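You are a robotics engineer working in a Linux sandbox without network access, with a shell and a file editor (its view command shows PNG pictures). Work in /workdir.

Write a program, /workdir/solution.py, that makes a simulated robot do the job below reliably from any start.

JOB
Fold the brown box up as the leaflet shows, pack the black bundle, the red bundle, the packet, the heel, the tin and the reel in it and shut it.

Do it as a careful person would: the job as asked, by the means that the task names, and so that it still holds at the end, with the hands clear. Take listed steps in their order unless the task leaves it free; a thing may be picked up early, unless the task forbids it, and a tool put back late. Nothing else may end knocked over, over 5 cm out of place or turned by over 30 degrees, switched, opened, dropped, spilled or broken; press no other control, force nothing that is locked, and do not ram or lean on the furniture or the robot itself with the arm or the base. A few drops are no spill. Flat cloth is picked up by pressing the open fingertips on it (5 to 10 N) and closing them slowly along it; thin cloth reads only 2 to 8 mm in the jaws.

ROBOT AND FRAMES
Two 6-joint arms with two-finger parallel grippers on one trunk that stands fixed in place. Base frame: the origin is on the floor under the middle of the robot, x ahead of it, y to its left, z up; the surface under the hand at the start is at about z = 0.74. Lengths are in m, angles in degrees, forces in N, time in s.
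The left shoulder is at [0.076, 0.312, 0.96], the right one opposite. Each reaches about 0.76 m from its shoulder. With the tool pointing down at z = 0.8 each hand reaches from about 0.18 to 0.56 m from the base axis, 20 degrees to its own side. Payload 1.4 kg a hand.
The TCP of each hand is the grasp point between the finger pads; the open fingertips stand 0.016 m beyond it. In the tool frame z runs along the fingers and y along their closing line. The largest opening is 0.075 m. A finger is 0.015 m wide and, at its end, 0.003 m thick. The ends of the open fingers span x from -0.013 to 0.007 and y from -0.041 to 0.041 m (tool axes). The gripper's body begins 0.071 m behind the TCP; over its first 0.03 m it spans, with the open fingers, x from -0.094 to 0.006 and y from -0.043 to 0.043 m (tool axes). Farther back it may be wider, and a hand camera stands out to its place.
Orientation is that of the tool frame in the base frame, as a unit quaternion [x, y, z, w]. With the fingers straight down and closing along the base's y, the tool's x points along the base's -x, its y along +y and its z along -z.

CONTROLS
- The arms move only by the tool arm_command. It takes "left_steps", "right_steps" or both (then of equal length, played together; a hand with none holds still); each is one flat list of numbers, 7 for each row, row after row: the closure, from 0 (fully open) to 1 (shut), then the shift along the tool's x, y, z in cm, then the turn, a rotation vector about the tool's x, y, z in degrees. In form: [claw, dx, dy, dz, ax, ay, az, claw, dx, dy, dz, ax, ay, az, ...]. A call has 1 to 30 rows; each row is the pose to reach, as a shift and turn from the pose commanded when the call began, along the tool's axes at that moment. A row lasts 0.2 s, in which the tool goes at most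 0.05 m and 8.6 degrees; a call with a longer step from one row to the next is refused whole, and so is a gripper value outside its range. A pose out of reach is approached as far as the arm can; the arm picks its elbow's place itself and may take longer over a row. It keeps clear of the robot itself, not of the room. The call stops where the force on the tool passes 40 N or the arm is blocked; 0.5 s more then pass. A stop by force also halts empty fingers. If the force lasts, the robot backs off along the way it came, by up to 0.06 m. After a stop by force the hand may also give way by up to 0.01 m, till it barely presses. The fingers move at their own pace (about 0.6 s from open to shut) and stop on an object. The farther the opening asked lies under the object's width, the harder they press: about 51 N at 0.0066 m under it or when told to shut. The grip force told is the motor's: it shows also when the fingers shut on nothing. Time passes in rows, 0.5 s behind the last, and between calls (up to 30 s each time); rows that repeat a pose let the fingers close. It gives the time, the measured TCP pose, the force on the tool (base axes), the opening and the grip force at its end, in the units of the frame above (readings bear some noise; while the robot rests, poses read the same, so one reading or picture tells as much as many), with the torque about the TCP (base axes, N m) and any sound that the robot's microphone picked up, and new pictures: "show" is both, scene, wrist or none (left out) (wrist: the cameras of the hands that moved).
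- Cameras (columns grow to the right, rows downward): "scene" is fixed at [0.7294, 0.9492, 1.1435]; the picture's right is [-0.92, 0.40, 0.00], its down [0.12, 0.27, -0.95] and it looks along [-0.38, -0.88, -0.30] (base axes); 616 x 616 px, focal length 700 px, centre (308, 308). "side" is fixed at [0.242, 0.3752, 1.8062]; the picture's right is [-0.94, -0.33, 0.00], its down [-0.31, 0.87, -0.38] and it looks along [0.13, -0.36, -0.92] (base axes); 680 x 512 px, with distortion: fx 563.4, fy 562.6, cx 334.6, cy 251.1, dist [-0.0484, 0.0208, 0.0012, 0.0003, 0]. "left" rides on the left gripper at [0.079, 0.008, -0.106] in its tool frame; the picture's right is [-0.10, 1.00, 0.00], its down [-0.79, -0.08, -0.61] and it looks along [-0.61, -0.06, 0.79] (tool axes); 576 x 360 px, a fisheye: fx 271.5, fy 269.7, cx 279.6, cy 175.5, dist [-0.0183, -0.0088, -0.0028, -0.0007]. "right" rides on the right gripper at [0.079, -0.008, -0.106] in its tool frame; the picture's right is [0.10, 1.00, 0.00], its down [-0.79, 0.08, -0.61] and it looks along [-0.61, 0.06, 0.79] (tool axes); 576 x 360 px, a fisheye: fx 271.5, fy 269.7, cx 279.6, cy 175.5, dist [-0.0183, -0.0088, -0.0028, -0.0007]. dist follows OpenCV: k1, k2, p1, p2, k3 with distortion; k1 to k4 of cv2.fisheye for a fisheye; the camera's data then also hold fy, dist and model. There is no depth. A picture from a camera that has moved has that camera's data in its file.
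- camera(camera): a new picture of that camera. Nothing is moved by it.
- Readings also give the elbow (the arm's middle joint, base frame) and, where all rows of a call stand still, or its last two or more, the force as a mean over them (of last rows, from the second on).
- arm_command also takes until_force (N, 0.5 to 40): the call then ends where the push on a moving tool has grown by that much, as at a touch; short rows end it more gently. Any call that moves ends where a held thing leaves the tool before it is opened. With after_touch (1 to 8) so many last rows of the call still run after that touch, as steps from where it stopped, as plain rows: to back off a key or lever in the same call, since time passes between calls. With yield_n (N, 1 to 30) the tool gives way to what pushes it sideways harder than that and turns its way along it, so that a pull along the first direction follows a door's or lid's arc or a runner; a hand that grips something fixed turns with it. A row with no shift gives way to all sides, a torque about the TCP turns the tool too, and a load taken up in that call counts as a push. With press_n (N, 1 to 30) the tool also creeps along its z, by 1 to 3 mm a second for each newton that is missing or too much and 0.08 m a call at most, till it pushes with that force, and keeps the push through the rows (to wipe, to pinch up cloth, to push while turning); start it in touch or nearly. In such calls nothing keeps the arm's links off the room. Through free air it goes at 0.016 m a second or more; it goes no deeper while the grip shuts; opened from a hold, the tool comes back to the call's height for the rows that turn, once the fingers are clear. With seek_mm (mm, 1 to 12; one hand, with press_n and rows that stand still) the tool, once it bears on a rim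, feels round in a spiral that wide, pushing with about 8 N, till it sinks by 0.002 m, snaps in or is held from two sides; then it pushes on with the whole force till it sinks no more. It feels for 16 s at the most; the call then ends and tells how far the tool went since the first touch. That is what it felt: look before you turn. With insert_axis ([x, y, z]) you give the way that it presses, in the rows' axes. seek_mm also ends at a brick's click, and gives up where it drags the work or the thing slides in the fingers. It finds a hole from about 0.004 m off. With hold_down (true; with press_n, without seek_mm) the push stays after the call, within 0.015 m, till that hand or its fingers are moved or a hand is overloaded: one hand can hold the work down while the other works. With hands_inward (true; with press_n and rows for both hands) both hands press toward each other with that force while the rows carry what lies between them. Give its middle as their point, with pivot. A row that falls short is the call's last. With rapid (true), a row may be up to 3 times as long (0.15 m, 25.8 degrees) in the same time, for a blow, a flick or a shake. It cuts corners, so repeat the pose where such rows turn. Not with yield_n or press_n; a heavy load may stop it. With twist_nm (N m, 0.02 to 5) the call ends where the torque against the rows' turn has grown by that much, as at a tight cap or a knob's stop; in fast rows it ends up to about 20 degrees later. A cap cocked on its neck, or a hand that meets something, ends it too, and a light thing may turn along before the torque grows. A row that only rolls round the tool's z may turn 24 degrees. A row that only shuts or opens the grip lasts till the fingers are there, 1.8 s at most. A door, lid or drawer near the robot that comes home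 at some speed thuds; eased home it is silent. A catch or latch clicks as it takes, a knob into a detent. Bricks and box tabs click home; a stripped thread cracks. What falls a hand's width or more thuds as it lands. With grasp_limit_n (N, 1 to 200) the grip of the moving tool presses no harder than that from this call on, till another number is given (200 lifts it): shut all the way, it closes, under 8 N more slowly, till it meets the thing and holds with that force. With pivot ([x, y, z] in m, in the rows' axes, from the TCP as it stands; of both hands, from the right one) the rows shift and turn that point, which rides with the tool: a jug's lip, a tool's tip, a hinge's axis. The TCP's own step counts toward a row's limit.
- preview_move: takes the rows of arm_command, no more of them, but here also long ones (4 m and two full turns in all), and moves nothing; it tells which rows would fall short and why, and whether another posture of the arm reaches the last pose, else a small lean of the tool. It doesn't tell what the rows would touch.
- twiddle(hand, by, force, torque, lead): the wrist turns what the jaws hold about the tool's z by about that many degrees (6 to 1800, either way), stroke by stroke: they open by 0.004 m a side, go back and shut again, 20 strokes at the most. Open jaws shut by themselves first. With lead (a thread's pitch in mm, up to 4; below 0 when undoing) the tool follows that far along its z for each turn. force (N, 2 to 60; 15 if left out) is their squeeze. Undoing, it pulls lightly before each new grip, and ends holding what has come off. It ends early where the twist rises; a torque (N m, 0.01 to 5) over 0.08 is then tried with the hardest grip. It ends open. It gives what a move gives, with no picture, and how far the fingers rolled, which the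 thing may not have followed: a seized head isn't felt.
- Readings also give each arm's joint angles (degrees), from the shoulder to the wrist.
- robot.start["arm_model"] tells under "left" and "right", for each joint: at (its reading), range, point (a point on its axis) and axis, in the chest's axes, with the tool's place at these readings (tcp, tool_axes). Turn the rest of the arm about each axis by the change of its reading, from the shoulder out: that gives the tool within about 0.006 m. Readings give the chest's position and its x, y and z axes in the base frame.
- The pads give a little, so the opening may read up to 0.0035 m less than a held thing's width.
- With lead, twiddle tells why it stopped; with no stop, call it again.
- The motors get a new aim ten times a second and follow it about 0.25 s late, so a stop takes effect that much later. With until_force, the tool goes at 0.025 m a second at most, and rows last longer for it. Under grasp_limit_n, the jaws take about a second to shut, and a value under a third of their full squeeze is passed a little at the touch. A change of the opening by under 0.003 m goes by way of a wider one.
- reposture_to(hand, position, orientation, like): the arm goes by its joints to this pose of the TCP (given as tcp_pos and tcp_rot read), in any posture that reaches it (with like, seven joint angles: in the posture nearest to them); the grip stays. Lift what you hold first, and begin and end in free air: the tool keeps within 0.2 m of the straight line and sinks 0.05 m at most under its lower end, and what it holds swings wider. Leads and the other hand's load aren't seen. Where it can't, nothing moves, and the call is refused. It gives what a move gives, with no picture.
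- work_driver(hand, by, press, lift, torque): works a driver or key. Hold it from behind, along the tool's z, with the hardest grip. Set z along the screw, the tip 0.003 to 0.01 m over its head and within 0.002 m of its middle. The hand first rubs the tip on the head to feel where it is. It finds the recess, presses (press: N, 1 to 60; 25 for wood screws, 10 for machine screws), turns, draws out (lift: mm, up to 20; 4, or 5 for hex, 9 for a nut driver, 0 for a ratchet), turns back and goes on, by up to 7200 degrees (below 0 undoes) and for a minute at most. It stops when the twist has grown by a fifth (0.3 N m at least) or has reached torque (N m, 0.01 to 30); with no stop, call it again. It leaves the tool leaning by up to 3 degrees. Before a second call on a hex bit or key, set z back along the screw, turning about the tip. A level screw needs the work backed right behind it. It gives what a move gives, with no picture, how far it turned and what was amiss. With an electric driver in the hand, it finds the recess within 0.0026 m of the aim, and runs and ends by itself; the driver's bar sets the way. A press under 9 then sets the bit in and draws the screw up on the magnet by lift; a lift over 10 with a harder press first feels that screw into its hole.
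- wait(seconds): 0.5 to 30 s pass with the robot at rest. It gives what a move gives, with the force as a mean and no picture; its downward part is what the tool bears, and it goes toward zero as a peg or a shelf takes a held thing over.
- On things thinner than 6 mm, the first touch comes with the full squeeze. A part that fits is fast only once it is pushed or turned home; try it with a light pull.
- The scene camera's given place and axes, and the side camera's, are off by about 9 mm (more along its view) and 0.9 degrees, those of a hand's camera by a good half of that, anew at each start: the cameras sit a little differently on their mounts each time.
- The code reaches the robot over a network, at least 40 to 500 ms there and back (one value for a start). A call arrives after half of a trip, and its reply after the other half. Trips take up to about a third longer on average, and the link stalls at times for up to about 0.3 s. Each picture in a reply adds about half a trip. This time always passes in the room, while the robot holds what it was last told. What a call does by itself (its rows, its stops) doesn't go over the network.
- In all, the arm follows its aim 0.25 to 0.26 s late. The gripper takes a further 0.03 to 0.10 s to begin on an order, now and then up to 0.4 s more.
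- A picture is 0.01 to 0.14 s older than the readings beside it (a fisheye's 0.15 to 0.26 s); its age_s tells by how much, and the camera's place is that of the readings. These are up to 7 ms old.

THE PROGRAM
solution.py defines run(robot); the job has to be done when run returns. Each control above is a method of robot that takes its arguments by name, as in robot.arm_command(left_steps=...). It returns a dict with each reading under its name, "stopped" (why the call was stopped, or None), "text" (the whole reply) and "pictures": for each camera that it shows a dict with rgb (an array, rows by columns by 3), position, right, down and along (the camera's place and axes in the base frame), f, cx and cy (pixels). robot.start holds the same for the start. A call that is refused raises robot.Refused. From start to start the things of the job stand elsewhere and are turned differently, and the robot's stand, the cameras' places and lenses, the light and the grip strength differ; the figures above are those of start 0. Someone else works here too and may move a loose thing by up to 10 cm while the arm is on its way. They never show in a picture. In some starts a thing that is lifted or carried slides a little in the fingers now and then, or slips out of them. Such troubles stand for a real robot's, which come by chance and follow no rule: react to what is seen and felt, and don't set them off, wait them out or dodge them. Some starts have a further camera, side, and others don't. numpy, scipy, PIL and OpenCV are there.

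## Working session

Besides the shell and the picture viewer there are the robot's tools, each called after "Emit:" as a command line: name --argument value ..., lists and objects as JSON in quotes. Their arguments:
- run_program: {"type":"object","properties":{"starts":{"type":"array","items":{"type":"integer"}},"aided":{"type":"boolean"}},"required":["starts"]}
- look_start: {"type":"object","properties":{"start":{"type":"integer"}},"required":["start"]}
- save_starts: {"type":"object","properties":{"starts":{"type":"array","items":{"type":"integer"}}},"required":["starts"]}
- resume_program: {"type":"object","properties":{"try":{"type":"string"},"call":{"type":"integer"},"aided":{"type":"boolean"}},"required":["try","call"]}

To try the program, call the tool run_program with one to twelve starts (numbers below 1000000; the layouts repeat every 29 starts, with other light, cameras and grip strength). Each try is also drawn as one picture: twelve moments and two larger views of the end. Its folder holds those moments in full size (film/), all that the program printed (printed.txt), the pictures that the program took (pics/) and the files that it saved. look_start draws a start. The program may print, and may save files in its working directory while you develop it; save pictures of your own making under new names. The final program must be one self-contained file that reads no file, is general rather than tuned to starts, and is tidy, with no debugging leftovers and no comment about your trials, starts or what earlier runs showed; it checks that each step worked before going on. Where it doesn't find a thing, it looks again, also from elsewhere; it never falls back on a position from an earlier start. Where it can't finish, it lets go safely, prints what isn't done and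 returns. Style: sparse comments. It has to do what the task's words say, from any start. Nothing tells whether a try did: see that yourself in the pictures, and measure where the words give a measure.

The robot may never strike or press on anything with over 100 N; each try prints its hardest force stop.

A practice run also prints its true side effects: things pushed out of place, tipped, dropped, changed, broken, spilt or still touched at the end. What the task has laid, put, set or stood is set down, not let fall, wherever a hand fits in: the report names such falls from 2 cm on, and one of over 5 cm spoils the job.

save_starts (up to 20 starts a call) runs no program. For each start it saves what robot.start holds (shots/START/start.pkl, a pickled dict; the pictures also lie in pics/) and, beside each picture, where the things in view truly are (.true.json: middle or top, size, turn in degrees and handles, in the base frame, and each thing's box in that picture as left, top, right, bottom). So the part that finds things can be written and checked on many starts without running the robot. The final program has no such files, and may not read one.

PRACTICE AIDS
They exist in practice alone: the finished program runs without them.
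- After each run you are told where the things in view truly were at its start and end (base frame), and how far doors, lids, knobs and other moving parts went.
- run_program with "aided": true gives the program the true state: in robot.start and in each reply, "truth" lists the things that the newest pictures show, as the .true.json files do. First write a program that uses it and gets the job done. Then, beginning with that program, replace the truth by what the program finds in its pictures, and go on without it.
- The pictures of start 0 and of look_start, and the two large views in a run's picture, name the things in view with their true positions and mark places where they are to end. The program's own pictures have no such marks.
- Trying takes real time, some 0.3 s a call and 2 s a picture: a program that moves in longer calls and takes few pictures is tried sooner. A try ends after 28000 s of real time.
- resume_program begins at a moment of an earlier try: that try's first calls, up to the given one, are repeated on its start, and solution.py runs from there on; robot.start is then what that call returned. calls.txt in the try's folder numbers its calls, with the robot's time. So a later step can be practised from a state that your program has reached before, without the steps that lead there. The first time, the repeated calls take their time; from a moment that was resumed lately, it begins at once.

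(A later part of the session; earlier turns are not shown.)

```bash
cd /workdir && cat src/f_things.py && cat src/j_job.py
```

```text
# ---- seeing the things to pack

def oblong(length, width):
    return np.array([(1, 1), (1, -1), (-1, -1), (-1, 1)]) * [length / 2, width / 2]


def arc(radius, first=0, last=340):
    a = np.radians(np.arange(first, last + 1, 20))
    return radius * np.c_[np.cos(a), -np.sin(a)]


def prism(outline, heights):
    return np.array([(*p, z) for p in outline for z in heights]).reshape(-1, 3)


def coloured(picture, hue, spread, least):
    stray = np.abs(wrap(picture.hue - hue))
    return ramp(stray, spread + 3, spread - 3) * ramp(picture.saturation, 0.85 * least, 1.15 * least)


class Thing:
    """A thing's look: hue, its spread and the least saturation; the outline and heights of the coloured part; the turn
    after which it looks the same; a pale part on top. It is gripped across its y, where it is `width` wide."""

    def __init__(self, name, colour, outline, heights, width, period, patch=()):
        self.name, self.colour, rim = name, colour, between(np.r_[outline, outline[:1]], max(1, 24 // len(outline)))
        self.body, self.patch = prism(rim, heights[:2]), prism(patch, heights[1:])
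        self.measure(outline, width, heights[-1], period)

    def measure(self, outline, width, height, period):
        self.outline, self.width, self.height, self.period = outline, width, height, period
        self.radius = np.linalg.norm(outline, axis=1).max()
        self.jaws = np.array([(x, s * (width / 2 + y), 0) for x in (-24, -14, -4, 7) for y in (3, 11) for s in (1, -1)])

    def tipped(self, R):
        """The same thing after it has fallen over by the rotation R."""
        other, solid = copy(self), prism(self.outline, (0, self.height)) @ R.T
        length, width, height = np.ptp(solid, axis=0)
        T = pose(-solid.min(0) - [length / 2, width / 2, 0], R)
        other.body, other.patch = apply(T, self.body), apply(T, self.patch)
        other.measure(oblong(length, width), width, height, 360)
        return other

    def mask(self, picture):
        """From 0 to 1, how much each pixel has this thing's colour."""
        if self.colour:
            return coloured(picture, *self.colour)
        around = np.percentile(picture.light[::4, ::4][picture.free[::4, ::4] > 0], 75)
        return ramp(around - picture.light, 0.7, 1.0) * ramp(picture.saturation, 0.3, 0.22)

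    def drawn(self, picture, T, corner, size):
        """The pixels of a window that the coloured part covers when the thing stands at T."""
        image, eye = np.zeros((2 * size[1], 2 * size[0]), np.uint8), apply(inv(T), picture.T[:3, 3])
        for points, value in ((self.body, 255), (self.patch, 0)):
            if len(points) and (eye - points.mean(0)) @ (points.mean(0) - self.body.mean(0)) >= 0:
                px = 2 * (picture.project(apply(T, points)) - corner) + 0.5
                cv2.fillConvexPoly(image, cv2.convexHull(np.int32(px * 16)), value, cv2.LINE_8, 4)
        return cv2.resize(image, tuple(size), interpolation=cv2.INTER_AREA) / np.float32(255)

    def fit(self, picture, mask, strips, free, place):
        """Slides and turns the thing over its colour: its pose, how well the two overlap, how many pixels show."""
        reach = picture.project(np.c_[arc(self.radius + 35) + place, np.full(18, TABLE + self.height / 2)])
        corner = np.maximum(reach.min(0), 0).astype(int)
        size = np.minimum(reach.max(0), mask.shape[::-1]).astype(int) - corner
        if size.min() < 6:
            return None, 0, 0
        window = np.s_[corner[1]:corner[1] + size[1], corner[0]:corner[0] + size[0]]
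        free = free[window]
        colour = np.maximum(mask[window], strips[window]) * free
        vote = 2.4 * colour - free

        def standing(v):
            return on_table(*v)

        def score(v):
            return (self.drawn(picture, standing(v), corner, size) * vote).sum()

        best, view = [], unit(place - picture.T[:2, 3])
        for yaw in np.arange(0, max(self.period, 1), 45):
            v = max((np.array([*place + ahead * view, yaw]) for ahead in range(0, 19, 3)), key=score)
            now = score(v)
            for step in (8, 4, 2, 1, 0.5):
                moves = step * np.diag([1, 1, 57 / self.radius])[:3 if self.period else 2]
                for _ in range(6):
                    value, move = max(((score(v + m), m) for m in (*moves, *-moves)), key=lambda pair: pair[0])
                    if value <= now:
                        break
                    now, v = value, v + move
                if best and step == 4 and now < 0.8 * max(best)[0]:
                    break
            best.append((now, *v))
        T = standing(max(best)[1:])
        drawn = self.drawn(picture, T, corner, size)
        near = cv2.dilate(drawn, np.ones((int(size.min() / 5) | 1,) * 2))
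        shown = (drawn * free).sum()
        overlap = (drawn * colour).sum() / (shown + ((near - drawn) * colour).sum() + 1)
        if "bundle" in self.name:
            overlap *= ramp(min((drawn * part[window]).sum() for part in (mask, strips * (1 - mask))) / (shown + 1), 0, 0.06)
        return T, overlap, shown * ramp(shown / (drawn.sum() + 1), 0.3, 1)

    def find(self, picture, allowed, on_top):
        """Where the thing may be in a picture: pose, overlap and pixels for each blob of its colour and size."""
        mask, free = self.mask(picture), picture.free
        if not self.colour:                             # what is dark beyond the table tells little
            pixels = np.indices(free.shape[::-1]).T[2::4, 2::4]
            off = cv2.resize(np.float32(~on_top(picture.on_level(pixels, TABLE + 10))), free.shape[::-1])
            free = free * (1 - 0.75 * off * (mask > 0.2))
        strips = coloured(picture, *PINK) * ramp(picture.saturation, 0.45, 0.35) * ("bundle" in self.name)
        blobs = cv2.morphologyEx(np.uint8(np.maximum(mask, strips) * free > 0.5), cv2.MORPH_CLOSE, np.ones((7, 7)))
        count, labels, stats, middles = cv2.connectedComponentsWithStats(blobs)
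        own, pink = (np.bincount(labels.ravel(), part.ravel()) / (stats[:, 4] + 1) for part in (mask, strips))
        likely = (np.arange(count) > 0) & (own > 0.2) & (pink >= 0.03 * ("bundle" in self.name))
        out = []
        for area, middle in zip(stats[likely, 4], middles[likely]):
            p = picture.on_level(middle, TABLE + 0.7 * self.height)
            usual = (self.radius * picture.f[0] / np.linalg.norm(p - picture.T[:3, 3])) ** 2
            if area > 30 and 0.1 < area / usual < 7 and allowed(p):
                out.append(self.fit(picture, mask, strips, free, p[:2]))
        return [found for found in out if found[1] > 0.3]


TABLE_HALF = 320
PINK = (-12, 20, 0.12)
BUNDLE = mirrored([(-51, 10), (33, 16.5), (53, 16.5)])
THINGS = {thing.name: thing for thing in (
    Thing("black bundle", None, BUNDLE, (1, 19), 31.5, 360),
    Thing("red bundle", (8, 25, 0.45), BUNDLE, (1, 19), 31.5, 360),
    Thing("packet", (-148, 28, 0.25), oblong(58, 40), (0, 22), 40, 180, oblong(47, 27)),
    Thing("heel", (-50, 14, 0.44), np.r_[arc(25, 90, 270) - [1, 0], [(26, 24), (26, -24)]], (0, 22), 48, 360),
    Thing("tin", (-78, 14, 0.55), arc(24), (12, 20), 46, 0),
    Thing("reel", (137, 28, 0.35), arc(16), (2, 28, 30), 33, 0, arc(17.5)))}
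TIN_UPSIDE_DOWN = Thing("tin", (-78, 14, 0.37), arc(24), (0, 8, 20), 46, 0, arc(23))
FALLEN = [TIN_UPSIDE_DOWN, TIN_UPSIDE_DOWN.tipped(rot(X, 90)), THINGS["reel"].tipped(rot(Y, 90)),
          THINGS["packet"].tipped(rot(X, 180)), THINGS["heel"].tipped(rot(Z, 90) @ rot(Y, 90)),
          *(THINGS[name].tipped(rot(X, 90)) for name in ("black bundle", "red bundle", "packet", "heel"))]


def find_thing(name, pictures, allowed, on_top, least, enough):
    """The pose and the way of lying that most of the pictures agree on, or None."""
    found = []
    for thing in [THINGS[name]] + [thing for thing in FALLEN if thing.name == name]:
        if not any(overlap > enough for _, _, overlap, _ in found):
            found += [(T, thing, overlap - 0.06 * (thing in FALLEN), pixels) for picture in pictures
                      for T, overlap, pixels in thing.find(picture, allowed, on_top) if overlap > least and pixels > 20]
    if not found:
        return None
    weights = np.array([overlap ** 4 * np.sqrt(pixels) for _, _, overlap, pixels in found])
    places = np.array([T[:3, 3] for T, *_ in found])
    return found[np.argmax((np.linalg.norm(places - places[:, None], axis=2) < 25) @ weights + weights)][:2]


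def table_middle(pictures, near):
    """The y of the table's middle, from the straight edges at its two sides."""
    ys = np.arange(-160, 161, 2.0) + near
    lines = np.stack(np.meshgrid(np.arange(260, 620, 8), ys, TABLE), -1)[:, :, 0]

    def edge(side):
        hits, seen = 0, 20
        for picture in pictures:
            layers = np.dstack([picture.free, picture.light, picture.saturation])
            inner, outer = (sample(layers, picture.project(lines + side * (TABLE_HALF + y) * Y)) for y in (-7, 7))
            shown, change = inner[..., 0] * outer[..., 0], np.abs(inner - outer) @ [0, 1, 3]
            hits += (shown * ramp(change, 0.08, 0.25) * ramp(inner[..., 2], 0.16, 0.08)).sum(1)
            seen += shown.sum(1)
        return hits / seen

    return ys[np.argmax(edge(1) + edge(-1))]


# ---- shutting the lid, and the job as a whole

LID_LEANS = leans((48, -8, 52, 180), (90, -10, 45, 180), (115, -6, 44, 170), (150, -8, 32, 110), (180, -5, 25, 100))


class Job(Packer):
    def __init__(self, robot):
        super().__init__(robot)
        self.load = dict.fromkeys(HANDS, 0.0)
        self.left_to_do = ["fold the box", "pack the things", "shut the lid"]

    def follow(self, **legs):
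        """One short move of each hand named. A hand that falls short along its way leans harder the next time."""
        for hand, (_, _, bounds, _) in legs.items():
            self.load[hand] = np.clip(self.load[hand], *bounds)
        try:
            self.rig.move(**{h: [Step(T, 0, way * self.load[h] + drag, pace=8, rows=2)]
                             for h, (T, way, _, drag) in legs.items()})
        except Stopped:
            self.load = {h: load / 2 for h, load in self.load.items()}
            return
        for hand, (T, way, bounds, _) in legs.items():
            H = self.hands[hand]
            self.load[hand] = np.clip(self.load[hand] + 0.7 * ((apply(T, TIP) - H.tip) @ way) / H.give(way), *bounds)

    def on_lid(self, back, lid, bounds=(0, 6), drag=1.0, away=0.0):
        """The left fingers push near the lid's crease, so that the back wall rises before the lid comes down."""
        spot = [np.interp(back + lid, [40, 100, 130], values) for values in ([200, 190, 173], [80, 55, 45])]
        T, normal = self.against("left", "lid", dict(back=back, lid=lid), spot, *LID_LEANS(back + lid), away)
        return T, normal, bounds, np.cross(normal, self.box[:3, 1]) * drag

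    def in_front(self, x, z, most=7.0, y=-38, forward=21):
        return self.at("right", [x, y, z], *lean(forward, 15, 90)), self.box[:3, 0], (0, most), 0 * Z

    def on_flap(self, swing, flap, out=32.0, away=0.0):
        """The right fingertips `out` mm from the flap's crease. They push toward the lid's crease, so the lid stays up."""
        back = np.clip(self.angles["back"], 82, 90)
        T = self.against("right", "flap", dict(back=back, lid=swing - back, flap=flap), (277 + out, -38),
                         *lean(29, 15, 90), away)[0]
        return T, unit(apply(self.frame("right"), [80, 38, 55]) - apply(T, TIP)), (0, 0 if away else 7), 0 * Z

    def swing(self):
        """How far the lid has turned from lying open; 180 when it is shut."""
        return self.angles["back"] + self.angles["lid"]

    def lower_lid(self):
        """Pushes the lid over till the wings are inside, with the right fingers before the box as a stop."""
        back, lid = self.angles["back"], self.angles["lid"]
        self.travel("right", self.in_front(-98, 85)[0], 0)
        self.travel("left", self.on_lid(back, lid, away=12)[0] @ pose(-58 * Z), 0, height=150)
        self.aim()
        self.rig.move(left=[Step(self.on_lid(back, lid, away=12)[0], pace=12)],
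                      right=[Step(self.in_front(-92, 35)[0], pace=12)])
        self.load.update(left=0.5, right=0.0)
        keys = [(60, max(lid, 20) + 5, 0), (90, max(lid + 10, 33), 0), (93, 50, 0.5), (94, 57, 1)]
        keys = [(back, lid, 0)] + [key for key in keys[:-1] if key[0] + key[1] > back + lid + 8] + keys[-1:]
        for back, lid, drag in between(keys, 4):
            self.follow(left=self.on_lid(back, lid, drag=drag), right=self.in_front(-84, 35))
        for x, z in ((-104, 45), (-108, 104)):
            self.follow(left=self.on_lid(90, 59), right=self.in_front(x, z, 0))
        self.expect(3, dict(back=88))
        self.expect(8, dict(lid=63))

    def bend_flap(self):
        """Bends the flap till it will clear the front wall; how far from its crease the fingertips are, or None."""
        self.aim(scan=["flap"])
        for i in range(6):
            swing = self.swing()
            if not 138 < swing < 165:
                raise Failed("the lid is not where the flap can be tucked")
            self.follow(left=self.on_lid(90, 60), right=self.on_flap(swing, self.angles["flap"], away=8))
            self.aim()
            if i and abs(self.swing() - swing) < 2 and swing > 149.5:
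                break
        swing, first, load = self.swing(), self.angles["flap"], self.load["left"]
        for t in (0, 0.25, 0.5, 0.75, 1, 1):
            self.follow(left=self.on_lid(90, swing - 90, (load + 1.5 * t, 8)),
                        right=self.on_flap(swing - t, first + (108 - first) * t))
        self.expect(4, dict(back=89, lid=swing - 89))
        self.expect(3, dict(flap=102))
        self.aim()
        along, _, across = apply(inv(frames(self.angles)["lid"]), MIRROR["right"] * self.where("right")) - 277 * X
        if along < 3 and 15 < across < 40 and self.swing() < 162:
            return np.hypot(along, across)
        for x in (-80, -108):
            self.follow(left=self.on_lid(90, 59, (0, load)), right=self.in_front(x, 104, 0))
        self.expect(15, dict(flap=78))

    def tuck_flap(self):
        """Lowers the lid and goes down with its flap behind the front wall."""
        self.stand(self.loading("right"), (15, 6))
        self.lower_lid()
        out = self.bend_flap() or self.bend_flap() or self.bend_flap()
        if not out:
            raise Failed("the flap could not be bent")
        bounds, last = (self.load["left"], 10), 180 - np.degrees(np.arcsin((out + 1) / 148.7))
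        for swing in np.linspace(self.swing(), last, 8)[1:]:
            self.follow(left=self.on_lid(90, swing - 89, bounds), right=self.on_flap(swing, 110, out))
        self.follow(left=self.on_lid(90, last - 87, bounds), right=self.on_flap(last + 1, 110, out))
        for lid, x, z in ((82, -80, 56), (86, -100, 88), (89, -100, 88)):
            self.follow(left=self.on_lid(90, lid, bounds, 1.5), right=self.in_front(x, z, 0))
        self.expect(3, dict(back=89))
        self.expect(8, dict(lid=86))
        self.expect(1, dict(flap=90))
        self.aim()

    def press_lid(self, low):
        """Presses the lid's front edge down to this height, and gives it time to spring back."""
        self.travel("right", self.in_front(-56, 88)[0], 0, height=90)
        self.load["right"] = 0
        for z in (68, 56, low, low, low):
            self.follow(right=(self.in_front(-56, z)[0], -Z, (0, 12), 0 * Z))
        self.park("left")
        self.rig.wait(20)
        self.let_up("right", 60)
        self.rig.wait(20)
        self.expect(5, dict(back=89, lid=91))

    def ensure(self, what, done, act, *hinges):
        """Repeats an action till the pictures show that it has worked."""
        for again in range(4):
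            if done():
                return
            try:
                if again and self.loose:
                    self.tidy()
                act()
            except Failed:
                self.recover()
                self.expect(25, {n: self.angles[n] for n in hinges})
            self.park()
            self.look(scan=hinges)
        if not done():
            raise Failed(what)

    def stand(self, target, within=(12, 5)):
        """Slides the box to a place, by the best hold that it offers."""
        def slide():
            raised = [hand for hand in HANDS if self.angles[hand + " side"] > 55]
            if not raised:
                return self.slide_blank()
            hand = max(raised, key=lambda h: min(apply(B, MIRROR[h] * [-76, 200, 0])[0] for B in (self.box, target)))
            self.park(OTHER[hand])
            if self.latched() and apply(self.box, MIRROR[hand] * [-76, 130, 0])[0] > 240:
                self.take_front(hand, 31)
            else:
                self.take_wall(hand)
            self.shift_box(hand, target)
            self.let_go(hand, 40)

        self.ensure("the box could not be moved", lambda: np.less(apart(self.box, target), within).all(), slide)

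    def latched(self):
        return self.rig.clicks >= 2 and self.walled()

    def fold_side(self, hand):
        def act():
            self.stand(self.home, (22, 7))
            self.side_up(hand)

        self.ensure(f"the {hand} side is not up", lambda: self.angles[hand + " side"] > 68, act, hand + " side")

    def fold_ears(self):
        for hand in HANDS[::-1]:
            def act():
                self.stand(self.home, (22, 7))
                self.ears_in(hand)

            self.ensure(f"the {hand} ears are not in", lambda: not self.ears_out(hand), act,
                        *(f"{hand} {which} ear" for which in self.ears_out(hand)))

    def fold_flap(self):
        self.ensure("the flap is not in", lambda: self.angles["flap"] > 55, self.flap_in, "back", "lid", "flap")

    def fold(self):
        def front():
            self.fold_ears()
            self.stand(self.home, (22, 7))
            self.front_up()

        def wing(hand):
            self.fold_ears()
            self.wing_in(hand)

        for hand in HANDS:
            self.fold_side(hand)
        self.fold_ears()
        self.ensure("the front wall is not locked", self.latched, front, "front")
        self.expect(1, dict(front=90, top=82, inner=98))
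        for hand in HANDS[::-1]:
            self.ensure(f"the {hand} wing is not in", lambda: self.angles[hand + " wing"] > 80, lambda: wing(hand),
                        "back", "lid", hand + " wing")
        self.fold_flap()

    def fill(self):
        """Packs from left to right. Of one side's things the near ones go first, as the far ones are drawn past them."""
        for _ in range(3):
            for hand in HANDS:
                own = [name for name in self.loose if SLOTS[name][1] * SIDE[hand] > 0]
                while own:
                    self.stand(self.loading(hand), (25, 10))
                    own.sort(key=lambda name: (name != "red bundle", self.remoteness(name)))
                    self.pack(own.pop(0))
                self.park()
            self.look()
            self.find(self.loose, self.survey(SURVEY[1:]) if self.loose else ())
            self.loose = [name for name in self.loose if not self.in_box(name)]
            self.places = {n: T if n in self.loose else None for n, T in self.places.items()}
            if not self.loose:
                return
        if any(T is not None for T in self.places.values()):
            raise Failed(f"these are not in the box: {', '.join(self.loose)}")

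    def close(self):
        heights = iter((50, 45, 44, 44))

        def shut():
            if self.swing() < 168:
                self.expect(15, dict(flap=72))
                self.look(scan=["flap"])
                self.fold_flap()
                self.tuck_flap()
            if self.swing() >= 168:
                self.press_lid(next(heights))

        self.ensure("the lid does not stay shut", lambda: self.swing() > 177.5 and self.match > 0.8, shut, "back", "lid")


def run(robot):
    job = Job(robot)
    try:
        job.prepare()
        for stage in (job.fold, job.fill, job.close):
            stage()
            job.left_to_do.pop(0)
        print(f"The box is shut, but I lost sight of: {', '.join(job.loose)}." if job.loose else
              "The box is folded, packed and shut.")
    except Exception as problem:
        print(f"Stopped, because {problem}. Not done: {', '.join(job.left_to_do)}.")
        with suppress(Failed):
            job.recover()
```

```bash
cd /workdir && cat src/a_geometry.py src/c_arms.py src/g_moves.py
```

```text
"""Folds the flat card blank into a box, packs six things in it and shuts it.

Lengths are in mm, angles in degrees, forces in N. The box frame has its origin under the middle of the bottom,
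x toward the lid and y to the left. Moves are written for the left hand and mirrored for the right one.
"""
import re
import time
from contextlib import suppress
from copy import copy

import cv2
import numpy as np
from scipy.spatial import KDTree
from scipy.spatial.transform import Rotation

X, Y, Z = np.eye(3)
HANDS = ("left", "right")
OTHER = {"left": "right", "right": "left"}
SIDE = {"left": 1, "right": -1}
MIRROR = {"left": np.array([1, 1, 1]), "right": np.array([1, -1, 1])}
TABLE = 740.0
TIP = np.array([3.0, 0.0, 14.5])                        # shut fingertips in the tool frame


class Failed(Exception):
    pass


class Stopped(Failed):
    pass


# ---- geometry

def unit(v):
    v = np.asarray(v, float)
    return v / (np.linalg.norm(v, axis=-1, keepdims=True) + 1e-12)


def turned(vector):
    return cv2.Rodrigues(np.radians(np.asarray(vector, float)))[0]


def rot(axis, deg):
    return turned(unit(axis) * deg)


def rotvec(R):
    return np.degrees(Rotation.from_matrix(R[:3, :3]).as_rotvec())


def pose(p=(0, 0, 0), R=np.eye(3)):
    T = np.eye(4)
    T[:3, :3], T[:3, 3] = R, p
    return T


def nudge(x):
    return pose(x[:3], turned(x[3:6]))


def about(point, axis, deg):
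    R = rot(axis, deg)
    return pose(point - R @ point, R)


def on_table(x, y, yaw=0.0):
    return pose([x, y, TABLE], rot(Z, yaw))


def heading(v):
    return np.degrees(np.arctan2(v[1], v[0]))


def flat(T):
    return on_table(T[0, 3], T[1, 3], heading(T[:3, 0]))


def inv(T):
    return pose(-T[:3, :3].T @ T[:3, 3], T[:3, :3].T)


def apply(T, P):
    return np.asarray(P, float) @ T[:3, :3].T + T[:3, 3]


def blend(A, B, t):
    return pose(A[:3, 3] * (1 - t) + B[:3, 3] * t, A[:3, :3] @ turned(rotvec(inv(A) @ B) * t))


def apart(A, B):
    return np.linalg.norm(A[:3, 3] - B[:3, 3]), np.linalg.norm(rotvec(inv(A) @ B))


def wrap(a, period=360):
    return (a + period / 2) % period - period / 2


def between(keys, count):
    """The rows after the first of a table, with `count` even steps from each row to the next."""
    keys = np.array(keys, float)
    return np.concatenate([np.linspace(a, b, count + 1)[1:] for a, b in zip(keys[:-1], keys[1:])])


def robust_step(residual, x, sigma, scale):
    """One Gauss-Newton step on Cauchy-weighted residuals with a zero-mean prior on x."""
    r = residual(x)
    J = np.array([(residual(x + e * 1e-3) - r) / 1e-3 for e in np.eye(len(x))]).T
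    w = 1 / (scale ** 2 + r ** 2)
    return x - np.linalg.solve(J.T @ (J * w[:, None]) + np.diag(1 / sigma ** 2), J.T @ (w * r) + x / sigma ** 2)


def tool(tip, z, x, at=TIP):
    """The tool pose that has its point `at` on `tip`, its fingers along z and its flat side toward x."""
    z = unit(z)
    y = unit(np.cross(z, x))
    R = np.array([np.cross(y, z), y, z]).T
    return pose(np.asarray(tip, float) - R @ at, R)


def lean(forward=0.0, inward=0.0, toward=180.0):
    """Directions of the fingers, tipped away from the robot and toward the middle, and of their flat side."""
    return rot(X, -inward) @ rot(Y, -forward) @ -Z, rot(Z, toward) @ X


def leans(*keys):
    """A lean for each fold angle, from rows of: angle, forward, inward, toward."""
    K = np.array(keys, float)
    return lambda a: lean(*(np.interp(a, K[:, 0], K[:, i]) for i in (1, 2, 3)))


# ---- arms

JOINTS = [0, 1, 3, 4, 5, 6]
STICK = np.array([0.15, 1.2, 0.8, 0.82, 0.85, 0.9])     # joint friction as an angle
SAG = np.array([0.0, 0.3, 0.2, 0.0, 0.0, 0.0])
GAIN = np.radians([80, 80, 80, 10, 10, 10])             # joint stiffness, N m per degree
PLAY = np.array([-0.15, 0.0, 0.1, -0.4, -0.55, -0.85])  # backlash


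class Arm:
    """Kinematics of one arm, and a fitted model of how the real tool differs from its readings."""
    SIGMA = np.r_[[2.5] * 6, [3.0] * 3, [0.7] * 3, [2.0] * 3, [0.6] * 6, [0.25] * 6]

    def __init__(self, model, chest):
        self.at = np.array(model["at"])[JOINTS]
        self.low, self.high = np.array(model["range"])[JOINTS].T
        self.low[2] = 18
        self.points = (np.array(model["point"])[JOINTS] + chest) * 1000
        self.axes = unit(np.array(model["axis"])[JOINTS])
        self.home = pose((np.array(model["tcp"]) + chest) * 1000,
                         Rotation.from_matrix(np.array(model["tool_axes"]).T).as_matrix())
        self.K = np.array([np.cross(np.eye(3), a) for a in self.axes])
        self.set_error(np.zeros(len(self.SIGMA)))

    def set_error(self, e):
        self.error = e
        self.foot = pose(self.points[0]) @ nudge(e[6:12]) @ pose(-self.points[0])
        self.end = pose(e[12:15])

    def chain(self, q):
        a = np.radians(q - self.at)[:, None, None]
        turns = np.eye(3) + np.sin(a) * self.K + (1 - np.cos(a)) * (self.K @ self.K)
        R, p, points, axes = np.eye(3), np.zeros(3), np.empty((6, 3)), np.empty((6, 3))
        for i in range(6):
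            points[i], axes[i] = R @ self.points[i] + p, R @ self.axes[i]
            R = R @ turns[i]
            p = points[i] - R @ self.points[i]
        return pose(p, R) @ self.home, points, axes

    def fk(self, q):
        return self.chain(q)[0]

    def jacobian(self, q):
        T, points, axes = self.chain(q)
        return T, np.vstack([np.cross(axes, T[:3, 3] - points).T, axes.T])

    def ik(self, T, q=None):
        if q is None:
            q = np.array([heading(T[:3, 3] - self.points[0]) * self.axes[0][2], 40, 80, 40, 90, 0])
        for _ in range(25):
            M, J = self.jacobian(q)
            miss = np.r_[T[:3, 3] - M[:3, 3], cv2.Rodrigues(T[:3, :3] @ M[:3, :3].T)[0].ravel() * 200]
            if np.abs(miss).max() < 0.02:
                return np.r_[q[:5], wrap(q[5])], True
            J[3:] *= 200
            step = np.degrees(np.linalg.solve(J.T @ J + 10 * np.eye(6), J.T @ miss))
            q = q + step * min(1, 25 / np.abs(step).max())
            q[2] = max(q[2], 2)
        return q, False

    def slip(self, q, way):
        e = self.error
        return e[:6] + e[15:21] * (q - [40, 40, 80, 50, 90, 0]) / 50 + (PLAY + e[21:27]) * way

    def real(self, q, way):
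        return self.foot @ self.fk(q + self.slip(q, way)) @ self.end

    def solve(self, T, q=None, way=0.0):
        """Motor angles that bring the real tool to T, and how many degrees they keep from the joints' ends."""
        joints, found = self.ik(inv(self.foot) @ T @ inv(self.end), q)
        q = joints - self.slip(joints - self.slip(joints, way), way)
        return q, min((q - self.low).min(), (self.high - q).min()) if found else -np.inf


class Step:
    """A waypoint: real tool pose, opening, force to lean with, and the most mm per row on the way there."""

    def __init__(self, T=None, gap=None, push=(0, 0, 0), pace=30.0, rows=1, swing=False):
        self.T, self.gap, self.push = T, gap, np.asarray(push, float)
        self.pace, self.rows, self.swing = pace, rows, swing


class Hand:
    def __init__(self, name, start):
        self.name = name
        self.arm = Arm(start["arm_model"][name], np.array(start["chest position"]))
        self.read(start)
        self.settle()
        self.way, self.astray = np.zeros(6), False
        self.claw = float(np.clip(1 - self.gap / 75, 0, 1))
        self.mount = inv(self.told) @ Picture(start["pictures"][name]).T

    def read(self, reply):
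        n = self.name
        self.told = pose(np.array(reply[n + "_tcp_pos"]) * 1000, Rotation.from_quat(reply[n + "_tcp_rot"]).as_matrix())
        self.q = np.array(reply[n + "_joint angles"])[JOINTS]
        self.gap, self.squeeze = reply[n + "_finger_gap"] * 1000, reply[n + "_grasp_force"]

    def settle(self):
        """Takes the measured pose as the commanded one, as the robot does after a stop."""
        self.sent, self.aim, self.at = self.told, self.q, self.q
        self.lead, self.push, self.moved = np.zeros(6), np.zeros(3), False

    def fell_short(self, at_the_end):
        """Estimates the pose that the robot has commanded in place of one out of reach."""
        self.sent, self.astray = self.told @ inv(self.arm.fk(self.aim)) @ self.sent if at_the_end else self.told, True
        if at_the_end:
            self.aim = self.q

    @property
    def T(self):
        return self.arm.real(self.q, self.way)

    @property
    def goal(self):
        return self.arm.real(self.aim, self.way)

    @property
    def tip(self):
        return apply(self.T, TIP)

    def give(self, direction):
        """How many mm the tip yields for each newton along this direction."""
        lever = self.arm.jacobian(self.q)[1][:3].T @ direction
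        return lever @ np.radians(lever / 1000 / GAIN)

    def flex(self, q):
        return self.arm.jacobian(q)[1][:3].T @ self.push / 1000 / GAIN

    def rows(self, step):
        """Commands for one waypoint, led by the joints' friction and by the force asked."""
        arm = self.arm
        if step.T is None and step.push.any() and not self.moved:
            self.aim = self.q
        self.moved = True
        A, push, first, out = self.goal, self.push, self.aim, []
        B = A if step.T is None else step.T
        self.claw = self.claw if step.gap is None else 1 - step.gap / 75
        far, turn = apart(A, B)
        count = max(step.rows, int(np.ceil(max(far / step.pace, turn / min(7.0, step.pace)))))
        if step.swing:
            last, room = arm.solve(B, None, self.way)
            count = max(count, int(np.abs(last - first).max() / 8) + 1)
        for t in np.arange(1, count + 1) / count:
            q, room = (first + t * (last - first), room) if step.swing else arm.solve(blend(A, B, t), self.aim, self.way)
            if room < -6:
                raise Failed(f"the {self.name} arm cannot reach {B[:3, 3].round()}")
            way = np.clip(self.way + (q - self.aim) / 0.7, -1, 1)
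            q = np.clip(q - arm.slip(q, way) + arm.slip(q, self.way), arm.low, arm.high)
            self.aim, self.way, self.push = q, way, push + t * (step.push - push)
            q = q + self.flex(q)
            moving = np.abs(q - self.at) > 0.15
            self.lead, self.at = np.where(moving, np.sign(q - self.at), self.lead), np.where(moving, q, self.at)
            command = np.clip(q + STICK * self.lead - SAG, arm.low + [0.5, 0.5, -3.5, 0.5, 0.5, 0.5], arm.high - 0.5)
            out.append((arm.fk(command), self.claw))
        return out


class Rig:
    def __init__(self, robot):
        self.robot = robot
        self.hands = {n: Hand(n, robot.start) for n in HANDS}
        self.clicks, self.still = 0, True

    def call(self, control, **args):
        self.still = control == "camera"
        try:
            reply = getattr(self.robot, control)(**args)
        except self.robot.Refused as refusal:
            raise Failed(f"the robot refused a move: {refusal}")
        self.clicks += sum(line.count("click") for line in reply.get("text", "").split("\n") if "heard" in line)
        if "left_tcp_pos" in reply:
            for hand in self.hands.values():
                hand.read(reply)
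        return reply

    def picture(self, name):
        if not self.still:
            time.sleep(0.25)
        hand = self.hands[name]
        picture = Picture(self.call("camera", camera=name)["pictures"][name])
        picture.hand, picture.q, picture.way, picture.gap = name, hand.q, hand.way, hand.gap
        return self.locate(picture)

    def locate(self, picture):
        """Places the camera of a picture by the arm's model."""
        hand = self.hands[picture.hand]
        T = hand.arm.real(picture.q, picture.way)
        picture.T, picture.tip = T @ hand.mount, apply(T, TIP)
        return picture

    def plan(self, plans):
        """Rows for lists of Steps, one list for each hand named, in step with each other."""
        tracks = {n: [] for n in plans}
        for hand in map(self.hands.get, plans):
            hand.at, hand.moved = hand.q + hand.flex(hand.q), False
        for i in range(max(map(len, plans.values()))):
            for n, plan in plans.items():
                if i < len(plan):
                    tracks[n] += self.hands[n].rows(plan[i])
            longest = max(map(len, tracks.values()))
            for track in tracks.values():
                track += track[-1:] * (longest - len(track))
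        return [dict(zip(tracks, row)) for row in zip(*tracks.values())]

    def move(self, squeeze=None, **plans):
        hands = [self.hands[n] for n in plans]
        before = [dict(vars(hand)) for hand in hands]
        try:
            rows = self.plan(plans)
        except Failed:
            for hand, state in zip(hands, before):
                vars(hand).update(state)
            raise
        self.play(rows, squeeze)
        for _ in range(3):
            before = [hand.q for hand in hands]
            if not any(np.abs(hand.q - hand.aim).max() > 4 and not hand.push.any() for hand in hands):
                break
            self.play(rows[-1:] * 2)
            if max(np.abs(hand.q - q).max() for hand, q in zip(hands, before)) < 1:
                break

    def spread(self, rows):
        """The rows with more between them wherever a step would be too long."""
        last, out = {n: self.hands[n].sent for n in rows[0]}, []
        for row in rows:
            parts = 1 + int(max(max(far / 48, turn / 8.3) for n in row for far, turn in [apart(last[n], row[n][0])]))
            out += [{n: (blend(last[n], T, k / parts), claw) for n, (T, claw) in row.items()} for k in range(1, parts + 1)]
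            last = {n: row[n][0] for n in row}
        return out

    def play(self, rows, squeeze=None):
        """Sends rows. A call that ends only because card came loose from the jaws is taken up where it ended."""
        rows, patience = self.spread(rows), 3
        while rows:
            held = {n: (hand.sent, hand.claw) for n, hand in self.hands.items()}
            reply = self.send(rows[:30], squeeze)
            stop = str(reply["stopped"] or "")
            if "left the tool" in stop and patience:
                for hand in self.hands.values():
                    hand.sent = hand.told
                done = min([int(row) for row in re.findall(r"row (\d+)", stop)] + [len(rows), 30]) - 1
                rows, patience = self.spread([held | row for row in rows[done:]]), patience - 1
                continue
            if stop:
                self.halt(stop, rows[0])
            for name, why in re.findall(r"(left|right) hand out of reach(.*)", reply["text"]):
                self.hands[name].fell_short(len(rows) <= 30)
                if any(float(far) > 0.02 for far in re.findall(r"short by ([\d.]+) m", why)):
                    raise Stopped(f"the {name} arm fell short")
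            rows = self.spread(rows[30:]) if rows[30:] else []

    def halt(self, why, moving=()):
        """A stop takes the load off both hands; one that was only holding the work presses again."""
        idle = {n: [Step(push=hand.push, rows=2)] for n, hand in self.hands.items() if n not in moving and hand.push.any()}
        for hand in self.hands.values():
            hand.settle()
        if idle and moving:
            self.move(**idle)
        raise Stopped(why)

    def wait(self, seconds):
        stop = self.call("wait", seconds=seconds)["stopped"]
        if stop:
            self.halt(stop)

    def resync(self, name):
        """Rows are relative, so a command that the robot has altered is given anew as an absolute pose."""
        hand = self.hands[name]
        if hand.astray or np.abs(hand.q - hand.aim).max() > 1.6:
            self.call("reposture_to", hand=name, position=list(hand.sent[:3, 3] / 1000), like=list(np.insert(hand.q, 2, 0)),
                      orientation=list(Rotation.from_matrix(hand.sent[:3, :3]).as_quat()))
            hand.astray = False

    def send(self, rows, squeeze):
        args = {} if squeeze is None else {"grasp_limit_n": squeeze}
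        for n in rows[0]:
            back = inv(self.hands[n].sent)
            args[n + "_steps"] = [float(v) for row in rows for D in [back @ row[n][0]]
                                  for v in (row[n][1], *D[:3, 3] / 10, *rotvec(D))]
        reply = self.call("arm_command", **args)
        for n in rows[0]:
            self.hands[n].sent = rows[-1][n][0]
        return reply


# ---- looking and moving

# Fingertip places over the table with their leans, for the survey and for measuring the arms' errors.
WATCH = (335, 240, 250, 6, 24, 110)
SURVEY = [(300, 230, 255, 8, 0, 180), (470, 290, 225, 10, 0, 90), (310, 270, 250, 8, 0, 90), WATCH]
SEARCH = [(330, 130, 240, 10, 0, 150), (470, 200, 215, 25, 0, 180), (280, 340, 240, 0, 0, 130)]
TOUR = [(300, 200, 100, 0, 0, 150), (330, 80, 85, 0, 0, 180), (350, 25, 85, 15, 25, 180), (460, 40, 90, 15, 22, 180),
        (360, 130, 95, 10, 45, 180), (430, 130, 90, 22, 0, 180), (455, 110, 90, -4, 5, 160), (490, 220, 90, 0, 0, 110),
        (450, 50, 150, -8, 32, 110), (400, -30, 100, 28, 15, 90), (390, 75, 85, 0, 0, 90), (290, 10, 100, 0, 25, 90),
        (290, 70, 90, 8, -12, 80), (270, 140, 110, 0, 40, 95), WATCH]
CAMERA_SIGMA = np.repeat([2.5, 0.6], 3)
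STANDING = [6, 6, 0.3, 0.2, 0.2, 2]                     # how far a box on the table may have moved unseen


class Worker:
    def __init__(self, robot):
        self.rig = Rig(robot)
        self.hands = self.rig.hands
        self.box, self.displaced, self.match, self.white = None, False, 0.0, {}
        self.angles, self.doubt = dict.fromkeys(HINGES, 0.0), dict.fromkeys(HINGES, 0.4)
        self.offset = dict.fromkeys(HANDS, np.eye(4))

    def picture(self, hand):
        picture = self.rig.picture(hand)
        if self.white:
            picture.develop(self.white[hand], self.hands[hand].mount)
        return picture

    def survey(self, poses=SURVEY, hands=HANDS):
        pictures = []
        for place in poses:
            self.rig.move(**{h: [Step(self.over_table(h, *place), 75, pace=40, swing=True), Step()] for h in hands})
            pictures += map(self.picture, hands)
        return pictures

    def calibrate(self):
        """Measures the cameras' mounts and colours and the arms' errors, with the flat blank as the gauge."""
        def sight(pictures, box):
            return Sighting(pictures, box, self.angles, [0.01] * 6, self.doubt, np.repeat([15, 3], 3)).refine()

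        pictures = self.survey()
        for name, hand in self.hands.items():
            own = [p for p in pictures if p.hand == name]
            self.white[name], hand.mount = find_white(own), fit_mount(own, hand.mount)
            for picture in own:
                self.rig.locate(picture).develop(self.white[name], hand.mount)
        for _ in range(3):
            box = search_box(pictures, on_table(400, 0), self.angles, 200, 60)
            tours = [self.survey(TOUR, [hand]) for hand in HANDS]
            sightings = [sight([p], box) for p in pictures + tours[0] + tours[1]]
            good = [s for s in sightings if s.matched > 20 and s.share > 0.85]
            if min(sum(s.pictures[0].hand == hand for s in good) for hand in HANDS) >= 8:
                self.box, misses = calibrate(self.hands, good, box)
                if np.mean(misses > 4) < 0.08 and self.look().share > 0.8:
                    return [self.rig.locate(p) for p in pictures]
            for hand in self.hands.values():
                hand.arm.set_error(0 * hand.arm.error)
            pictures = self.survey()
        raise Failed("the flat blank was not found")

    def expect(self, doubt, angles):
        self.angles.update(angles)
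        self.doubt.update(dict.fromkeys(angles, doubt))

    def look(self, *hands, near=False, tipped=False, scan=()):
        """Updates the box's pose and folds; `near` also keeps what the pictures show of each arm's error."""
        pictures = [self.picture(hand) for hand in hands or HANDS]

        def sight(box, sigma, **guess):
            doubt = self.doubt | dict.fromkeys(guess, 20)
            seen = Sighting(pictures, box, self.angles | guess, sigma, doubt, CAMERA_SIGMA).refine()
            for hinge in scan:
                seen.scan(hinge, np.arange(-4, 126, 3.0))
            return seen

        seen = sight(self.box, [8, 8, 5, 3, 3, 4]) if tipped else sight(flat(self.box), STANDING)
        if seen.share < 0.85 and scan:
            sprung = sight(flat(self.box), STANDING, **{n: 0.6 * self.angles[n] for n in scan})
            if sprung.share > seen.share + 0.08:
                seen = sprung
        if seen.share < 0.7 and not tipped:
            wide = sight(search_box(pictures, flat(self.box), self.angles, 120, 30), [10, 10, 0.3, 0.2, 0.2, 4])
            if wide.share > seen.share + 0.15 and wide.matched > seen.matched:
                seen = wide
        self.displaced = apart(self.box, seen.box)[0] > 35
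        self.box, self.angles, self.match = seen.box, seen.angles, seen.share
        self.doubt = {n: min(self.doubt[n], 2 + 1.5 * seen.doubt[n]) for n in HINGES}
        self.offset = dict.fromkeys(HANDS, np.eye(4))
        if near:
            self.offset.update({p.hand: p.T @ inv(camera) for p, camera in zip(pictures, seen.cameras)})
        return seen

    def aim(self, *hands, **how):
        """Looks from close by before a hand makes contact."""
        self.look(*hands, near=True, **how)
        if self.displaced:
            raise Failed("the box is not where it was")

    def frame(self, hand):
        return self.offset[hand] @ self.box

    def at(self, hand, tip, z=-Z, x=-X, point=TIP, frame=None):
        m = MIRROR[hand]
        return (self.frame(hand) if frame is None else frame) @ tool(m * tip, m * z, m * x, m * point)

    def over_table(self, hand, x, y, z, *angles):
        return self.at(hand, [x, y, z], *lean(*angles), frame=on_table(0, 0))

    def way(self, hand, v):
        return self.frame(hand)[:3, :3] @ (MIRROR[hand] * v)

    def where(self, hand, point=TIP):
        return MIRROR[hand] * apply(inv(self.frame(hand)) @ self.hands[hand].T, MIRROR[hand] * point)

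    def go(self, hand, *steps, squeeze=None):
        self.rig.move(squeeze, **{hand: steps})

    def attempt(self, hand, *steps, squeeze=None):
        try:
            self.go(hand, *steps, squeeze=squeeze)
        except Stopped:
            return False
        return True

    def eased(self, hand, T):
        """T with the fingers tipped away from the arm's foot as far as its reach demands."""
        arm, tip = self.hands[hand].arm, apply(T, TIP)
        for deg in range(0, 61, 4):
            M = about(tip, np.cross(tip - arm.points[0], Z), deg) @ T
            q, room = arm.solve(M)
            if room > -np.inf and q[2] > 32 and q[3] < arm.high[3] - 4:
                return M
        return T

    def travel(self, hand, T, gap=None, height=110.0, pace=15.0):
        """Up, across and down to T."""
        A = self.hands[hand].goal
        top = max(TABLE + height, min(A[2, 3], T[2, 3]))
        up, over = (self.eased(hand, pose(Z * max(0, top - M[2, 3])) @ M) for M in (A, T))
        if self.hands[hand].astray:
            self.go(hand, Step(up, pace=20))
            self.rig.resync(hand)
        self.go(hand, Step(up, pace=20), Step(over, gap, pace=40, swing=True), Step(T, pace=pace))

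    def park(self, *hands):
        for hand in hands or HANDS:
            H, T = self.hands[hand], self.over_table(hand, *WATCH)
            if apart(H.goal, T)[0] > 15:
                up = self.eased(hand, pose(Z * max(0, TABLE + 170 - H.goal[2, 3])) @ H.goal)
                self.go(hand, Step(up, pace=20), Step(T, pace=40, swing=True), Step(gap=75, rows=2))
                self.rig.resync(hand)

    def hold(self, hand, x, y, force, inward):
        """Pins the bottom to the table."""
        leaning = lean(np.interp(x, [0, 100], [10, 15]), inward)
        self.travel(hand, self.at(hand, [x, y, 85], *leaning), 0)
        self.aim()
        self.go(hand, Step(self.at(hand, [x, y, 25], *leaning), pace=15), Step(self.at(hand, [x, y, -3], *leaning), pace=6))
        self.go(hand, Step(pose(-2 * Z) @ self.hands[hand].T, push=-force * Z, rows=3))

    def let_up(self, hand, by=25):
        self.go(hand, Step(rows=2), Step(self.eased(hand, pose(by * Z) @ self.hands[hand].goal), pace=10))

    def let_go(self, hand, gap=30, by=55):
        H = self.hands[hand]
        if H.push.any():
            self.attempt(hand, Step(H.T, rows=3))
        self.attempt(hand, Step(None, gap, rows=3))
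        self.go(hand, Step(H.goal @ pose(-by * Z), pace=14))

    def against(self, hand, panel, angles, spot, z, x, away=0.0):
        """The pose in which the shut fingers touch a panel's outer face, their tip over this spot of the blank."""
        F, m = frames({**self.angles, **angles})[panel], MIRROR[hand]
        T = tool(apply(F, m * [*spot, 0]), m * z, m * x)
        P = apply(inv(F) @ T, FINGERS)
        depth = P[depth_in(PANELS[panel][3], P) > 0, 2].max()
        T = pose(-(depth + away) * F[:3, 2]) @ T
        T = T @ pose(Z * max(0, 3.5 - apply(T, FINGERS)[:, 2].min()) / T[2, 2])
        return self.frame(hand) @ T, self.frame(hand)[:3, :3] @ F[:3, 2]

    def grip_on(self, hand, panel, angles, spot, into, flat_side):
        """The pose for gripping a panel at a spot of the blank, the fingers pointing along `into` on it."""
        F, m = frames({**self.angles, **angles})[panel], MIRROR[hand]
        return self.frame(hand) @ F @ tool(m * [*spot, MID], m * [*into, 0], m * [*flat_side, 0])

    def push_over(self, hand, panel, spot, leaning, end, force, back, dwell=0, also=lambda a: {}):
        """Pushes a panel round its crease, leaning on it as hard as it takes, and follows it as it springs back."""
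        H, first, steps = self.hands[hand], self.angles[panel], []

        def at(a, away=0.0):
            return self.against(hand, panel, {panel: a, **also(a)}, spot, *leaning(a), away)

        for a in np.linspace(first, end, int((end - first) / 8) + 2):
            T, normal = at(a)
            steps.append(Step(T, push=normal * force * min(1, (a - first) / 20), pace=6))
        self.go(hand, *steps)
        most = 2.5 * force
        for _ in range(6):
            self.go(hand, Step(T, push=normal * force, pace=5, rows=2))
            short = (apply(T, TIP) - H.tip) @ normal
            if short < 1.5 or force >= most:
                break
            force = min(most, force + 0.8 * short / H.give(normal))
        if dwell:
            self.rig.wait(dwell)
        self.go(hand, *[Step(at(a, 3)[0], pace=6) for a in np.linspace(end, end - back, 7)[1:]])
```

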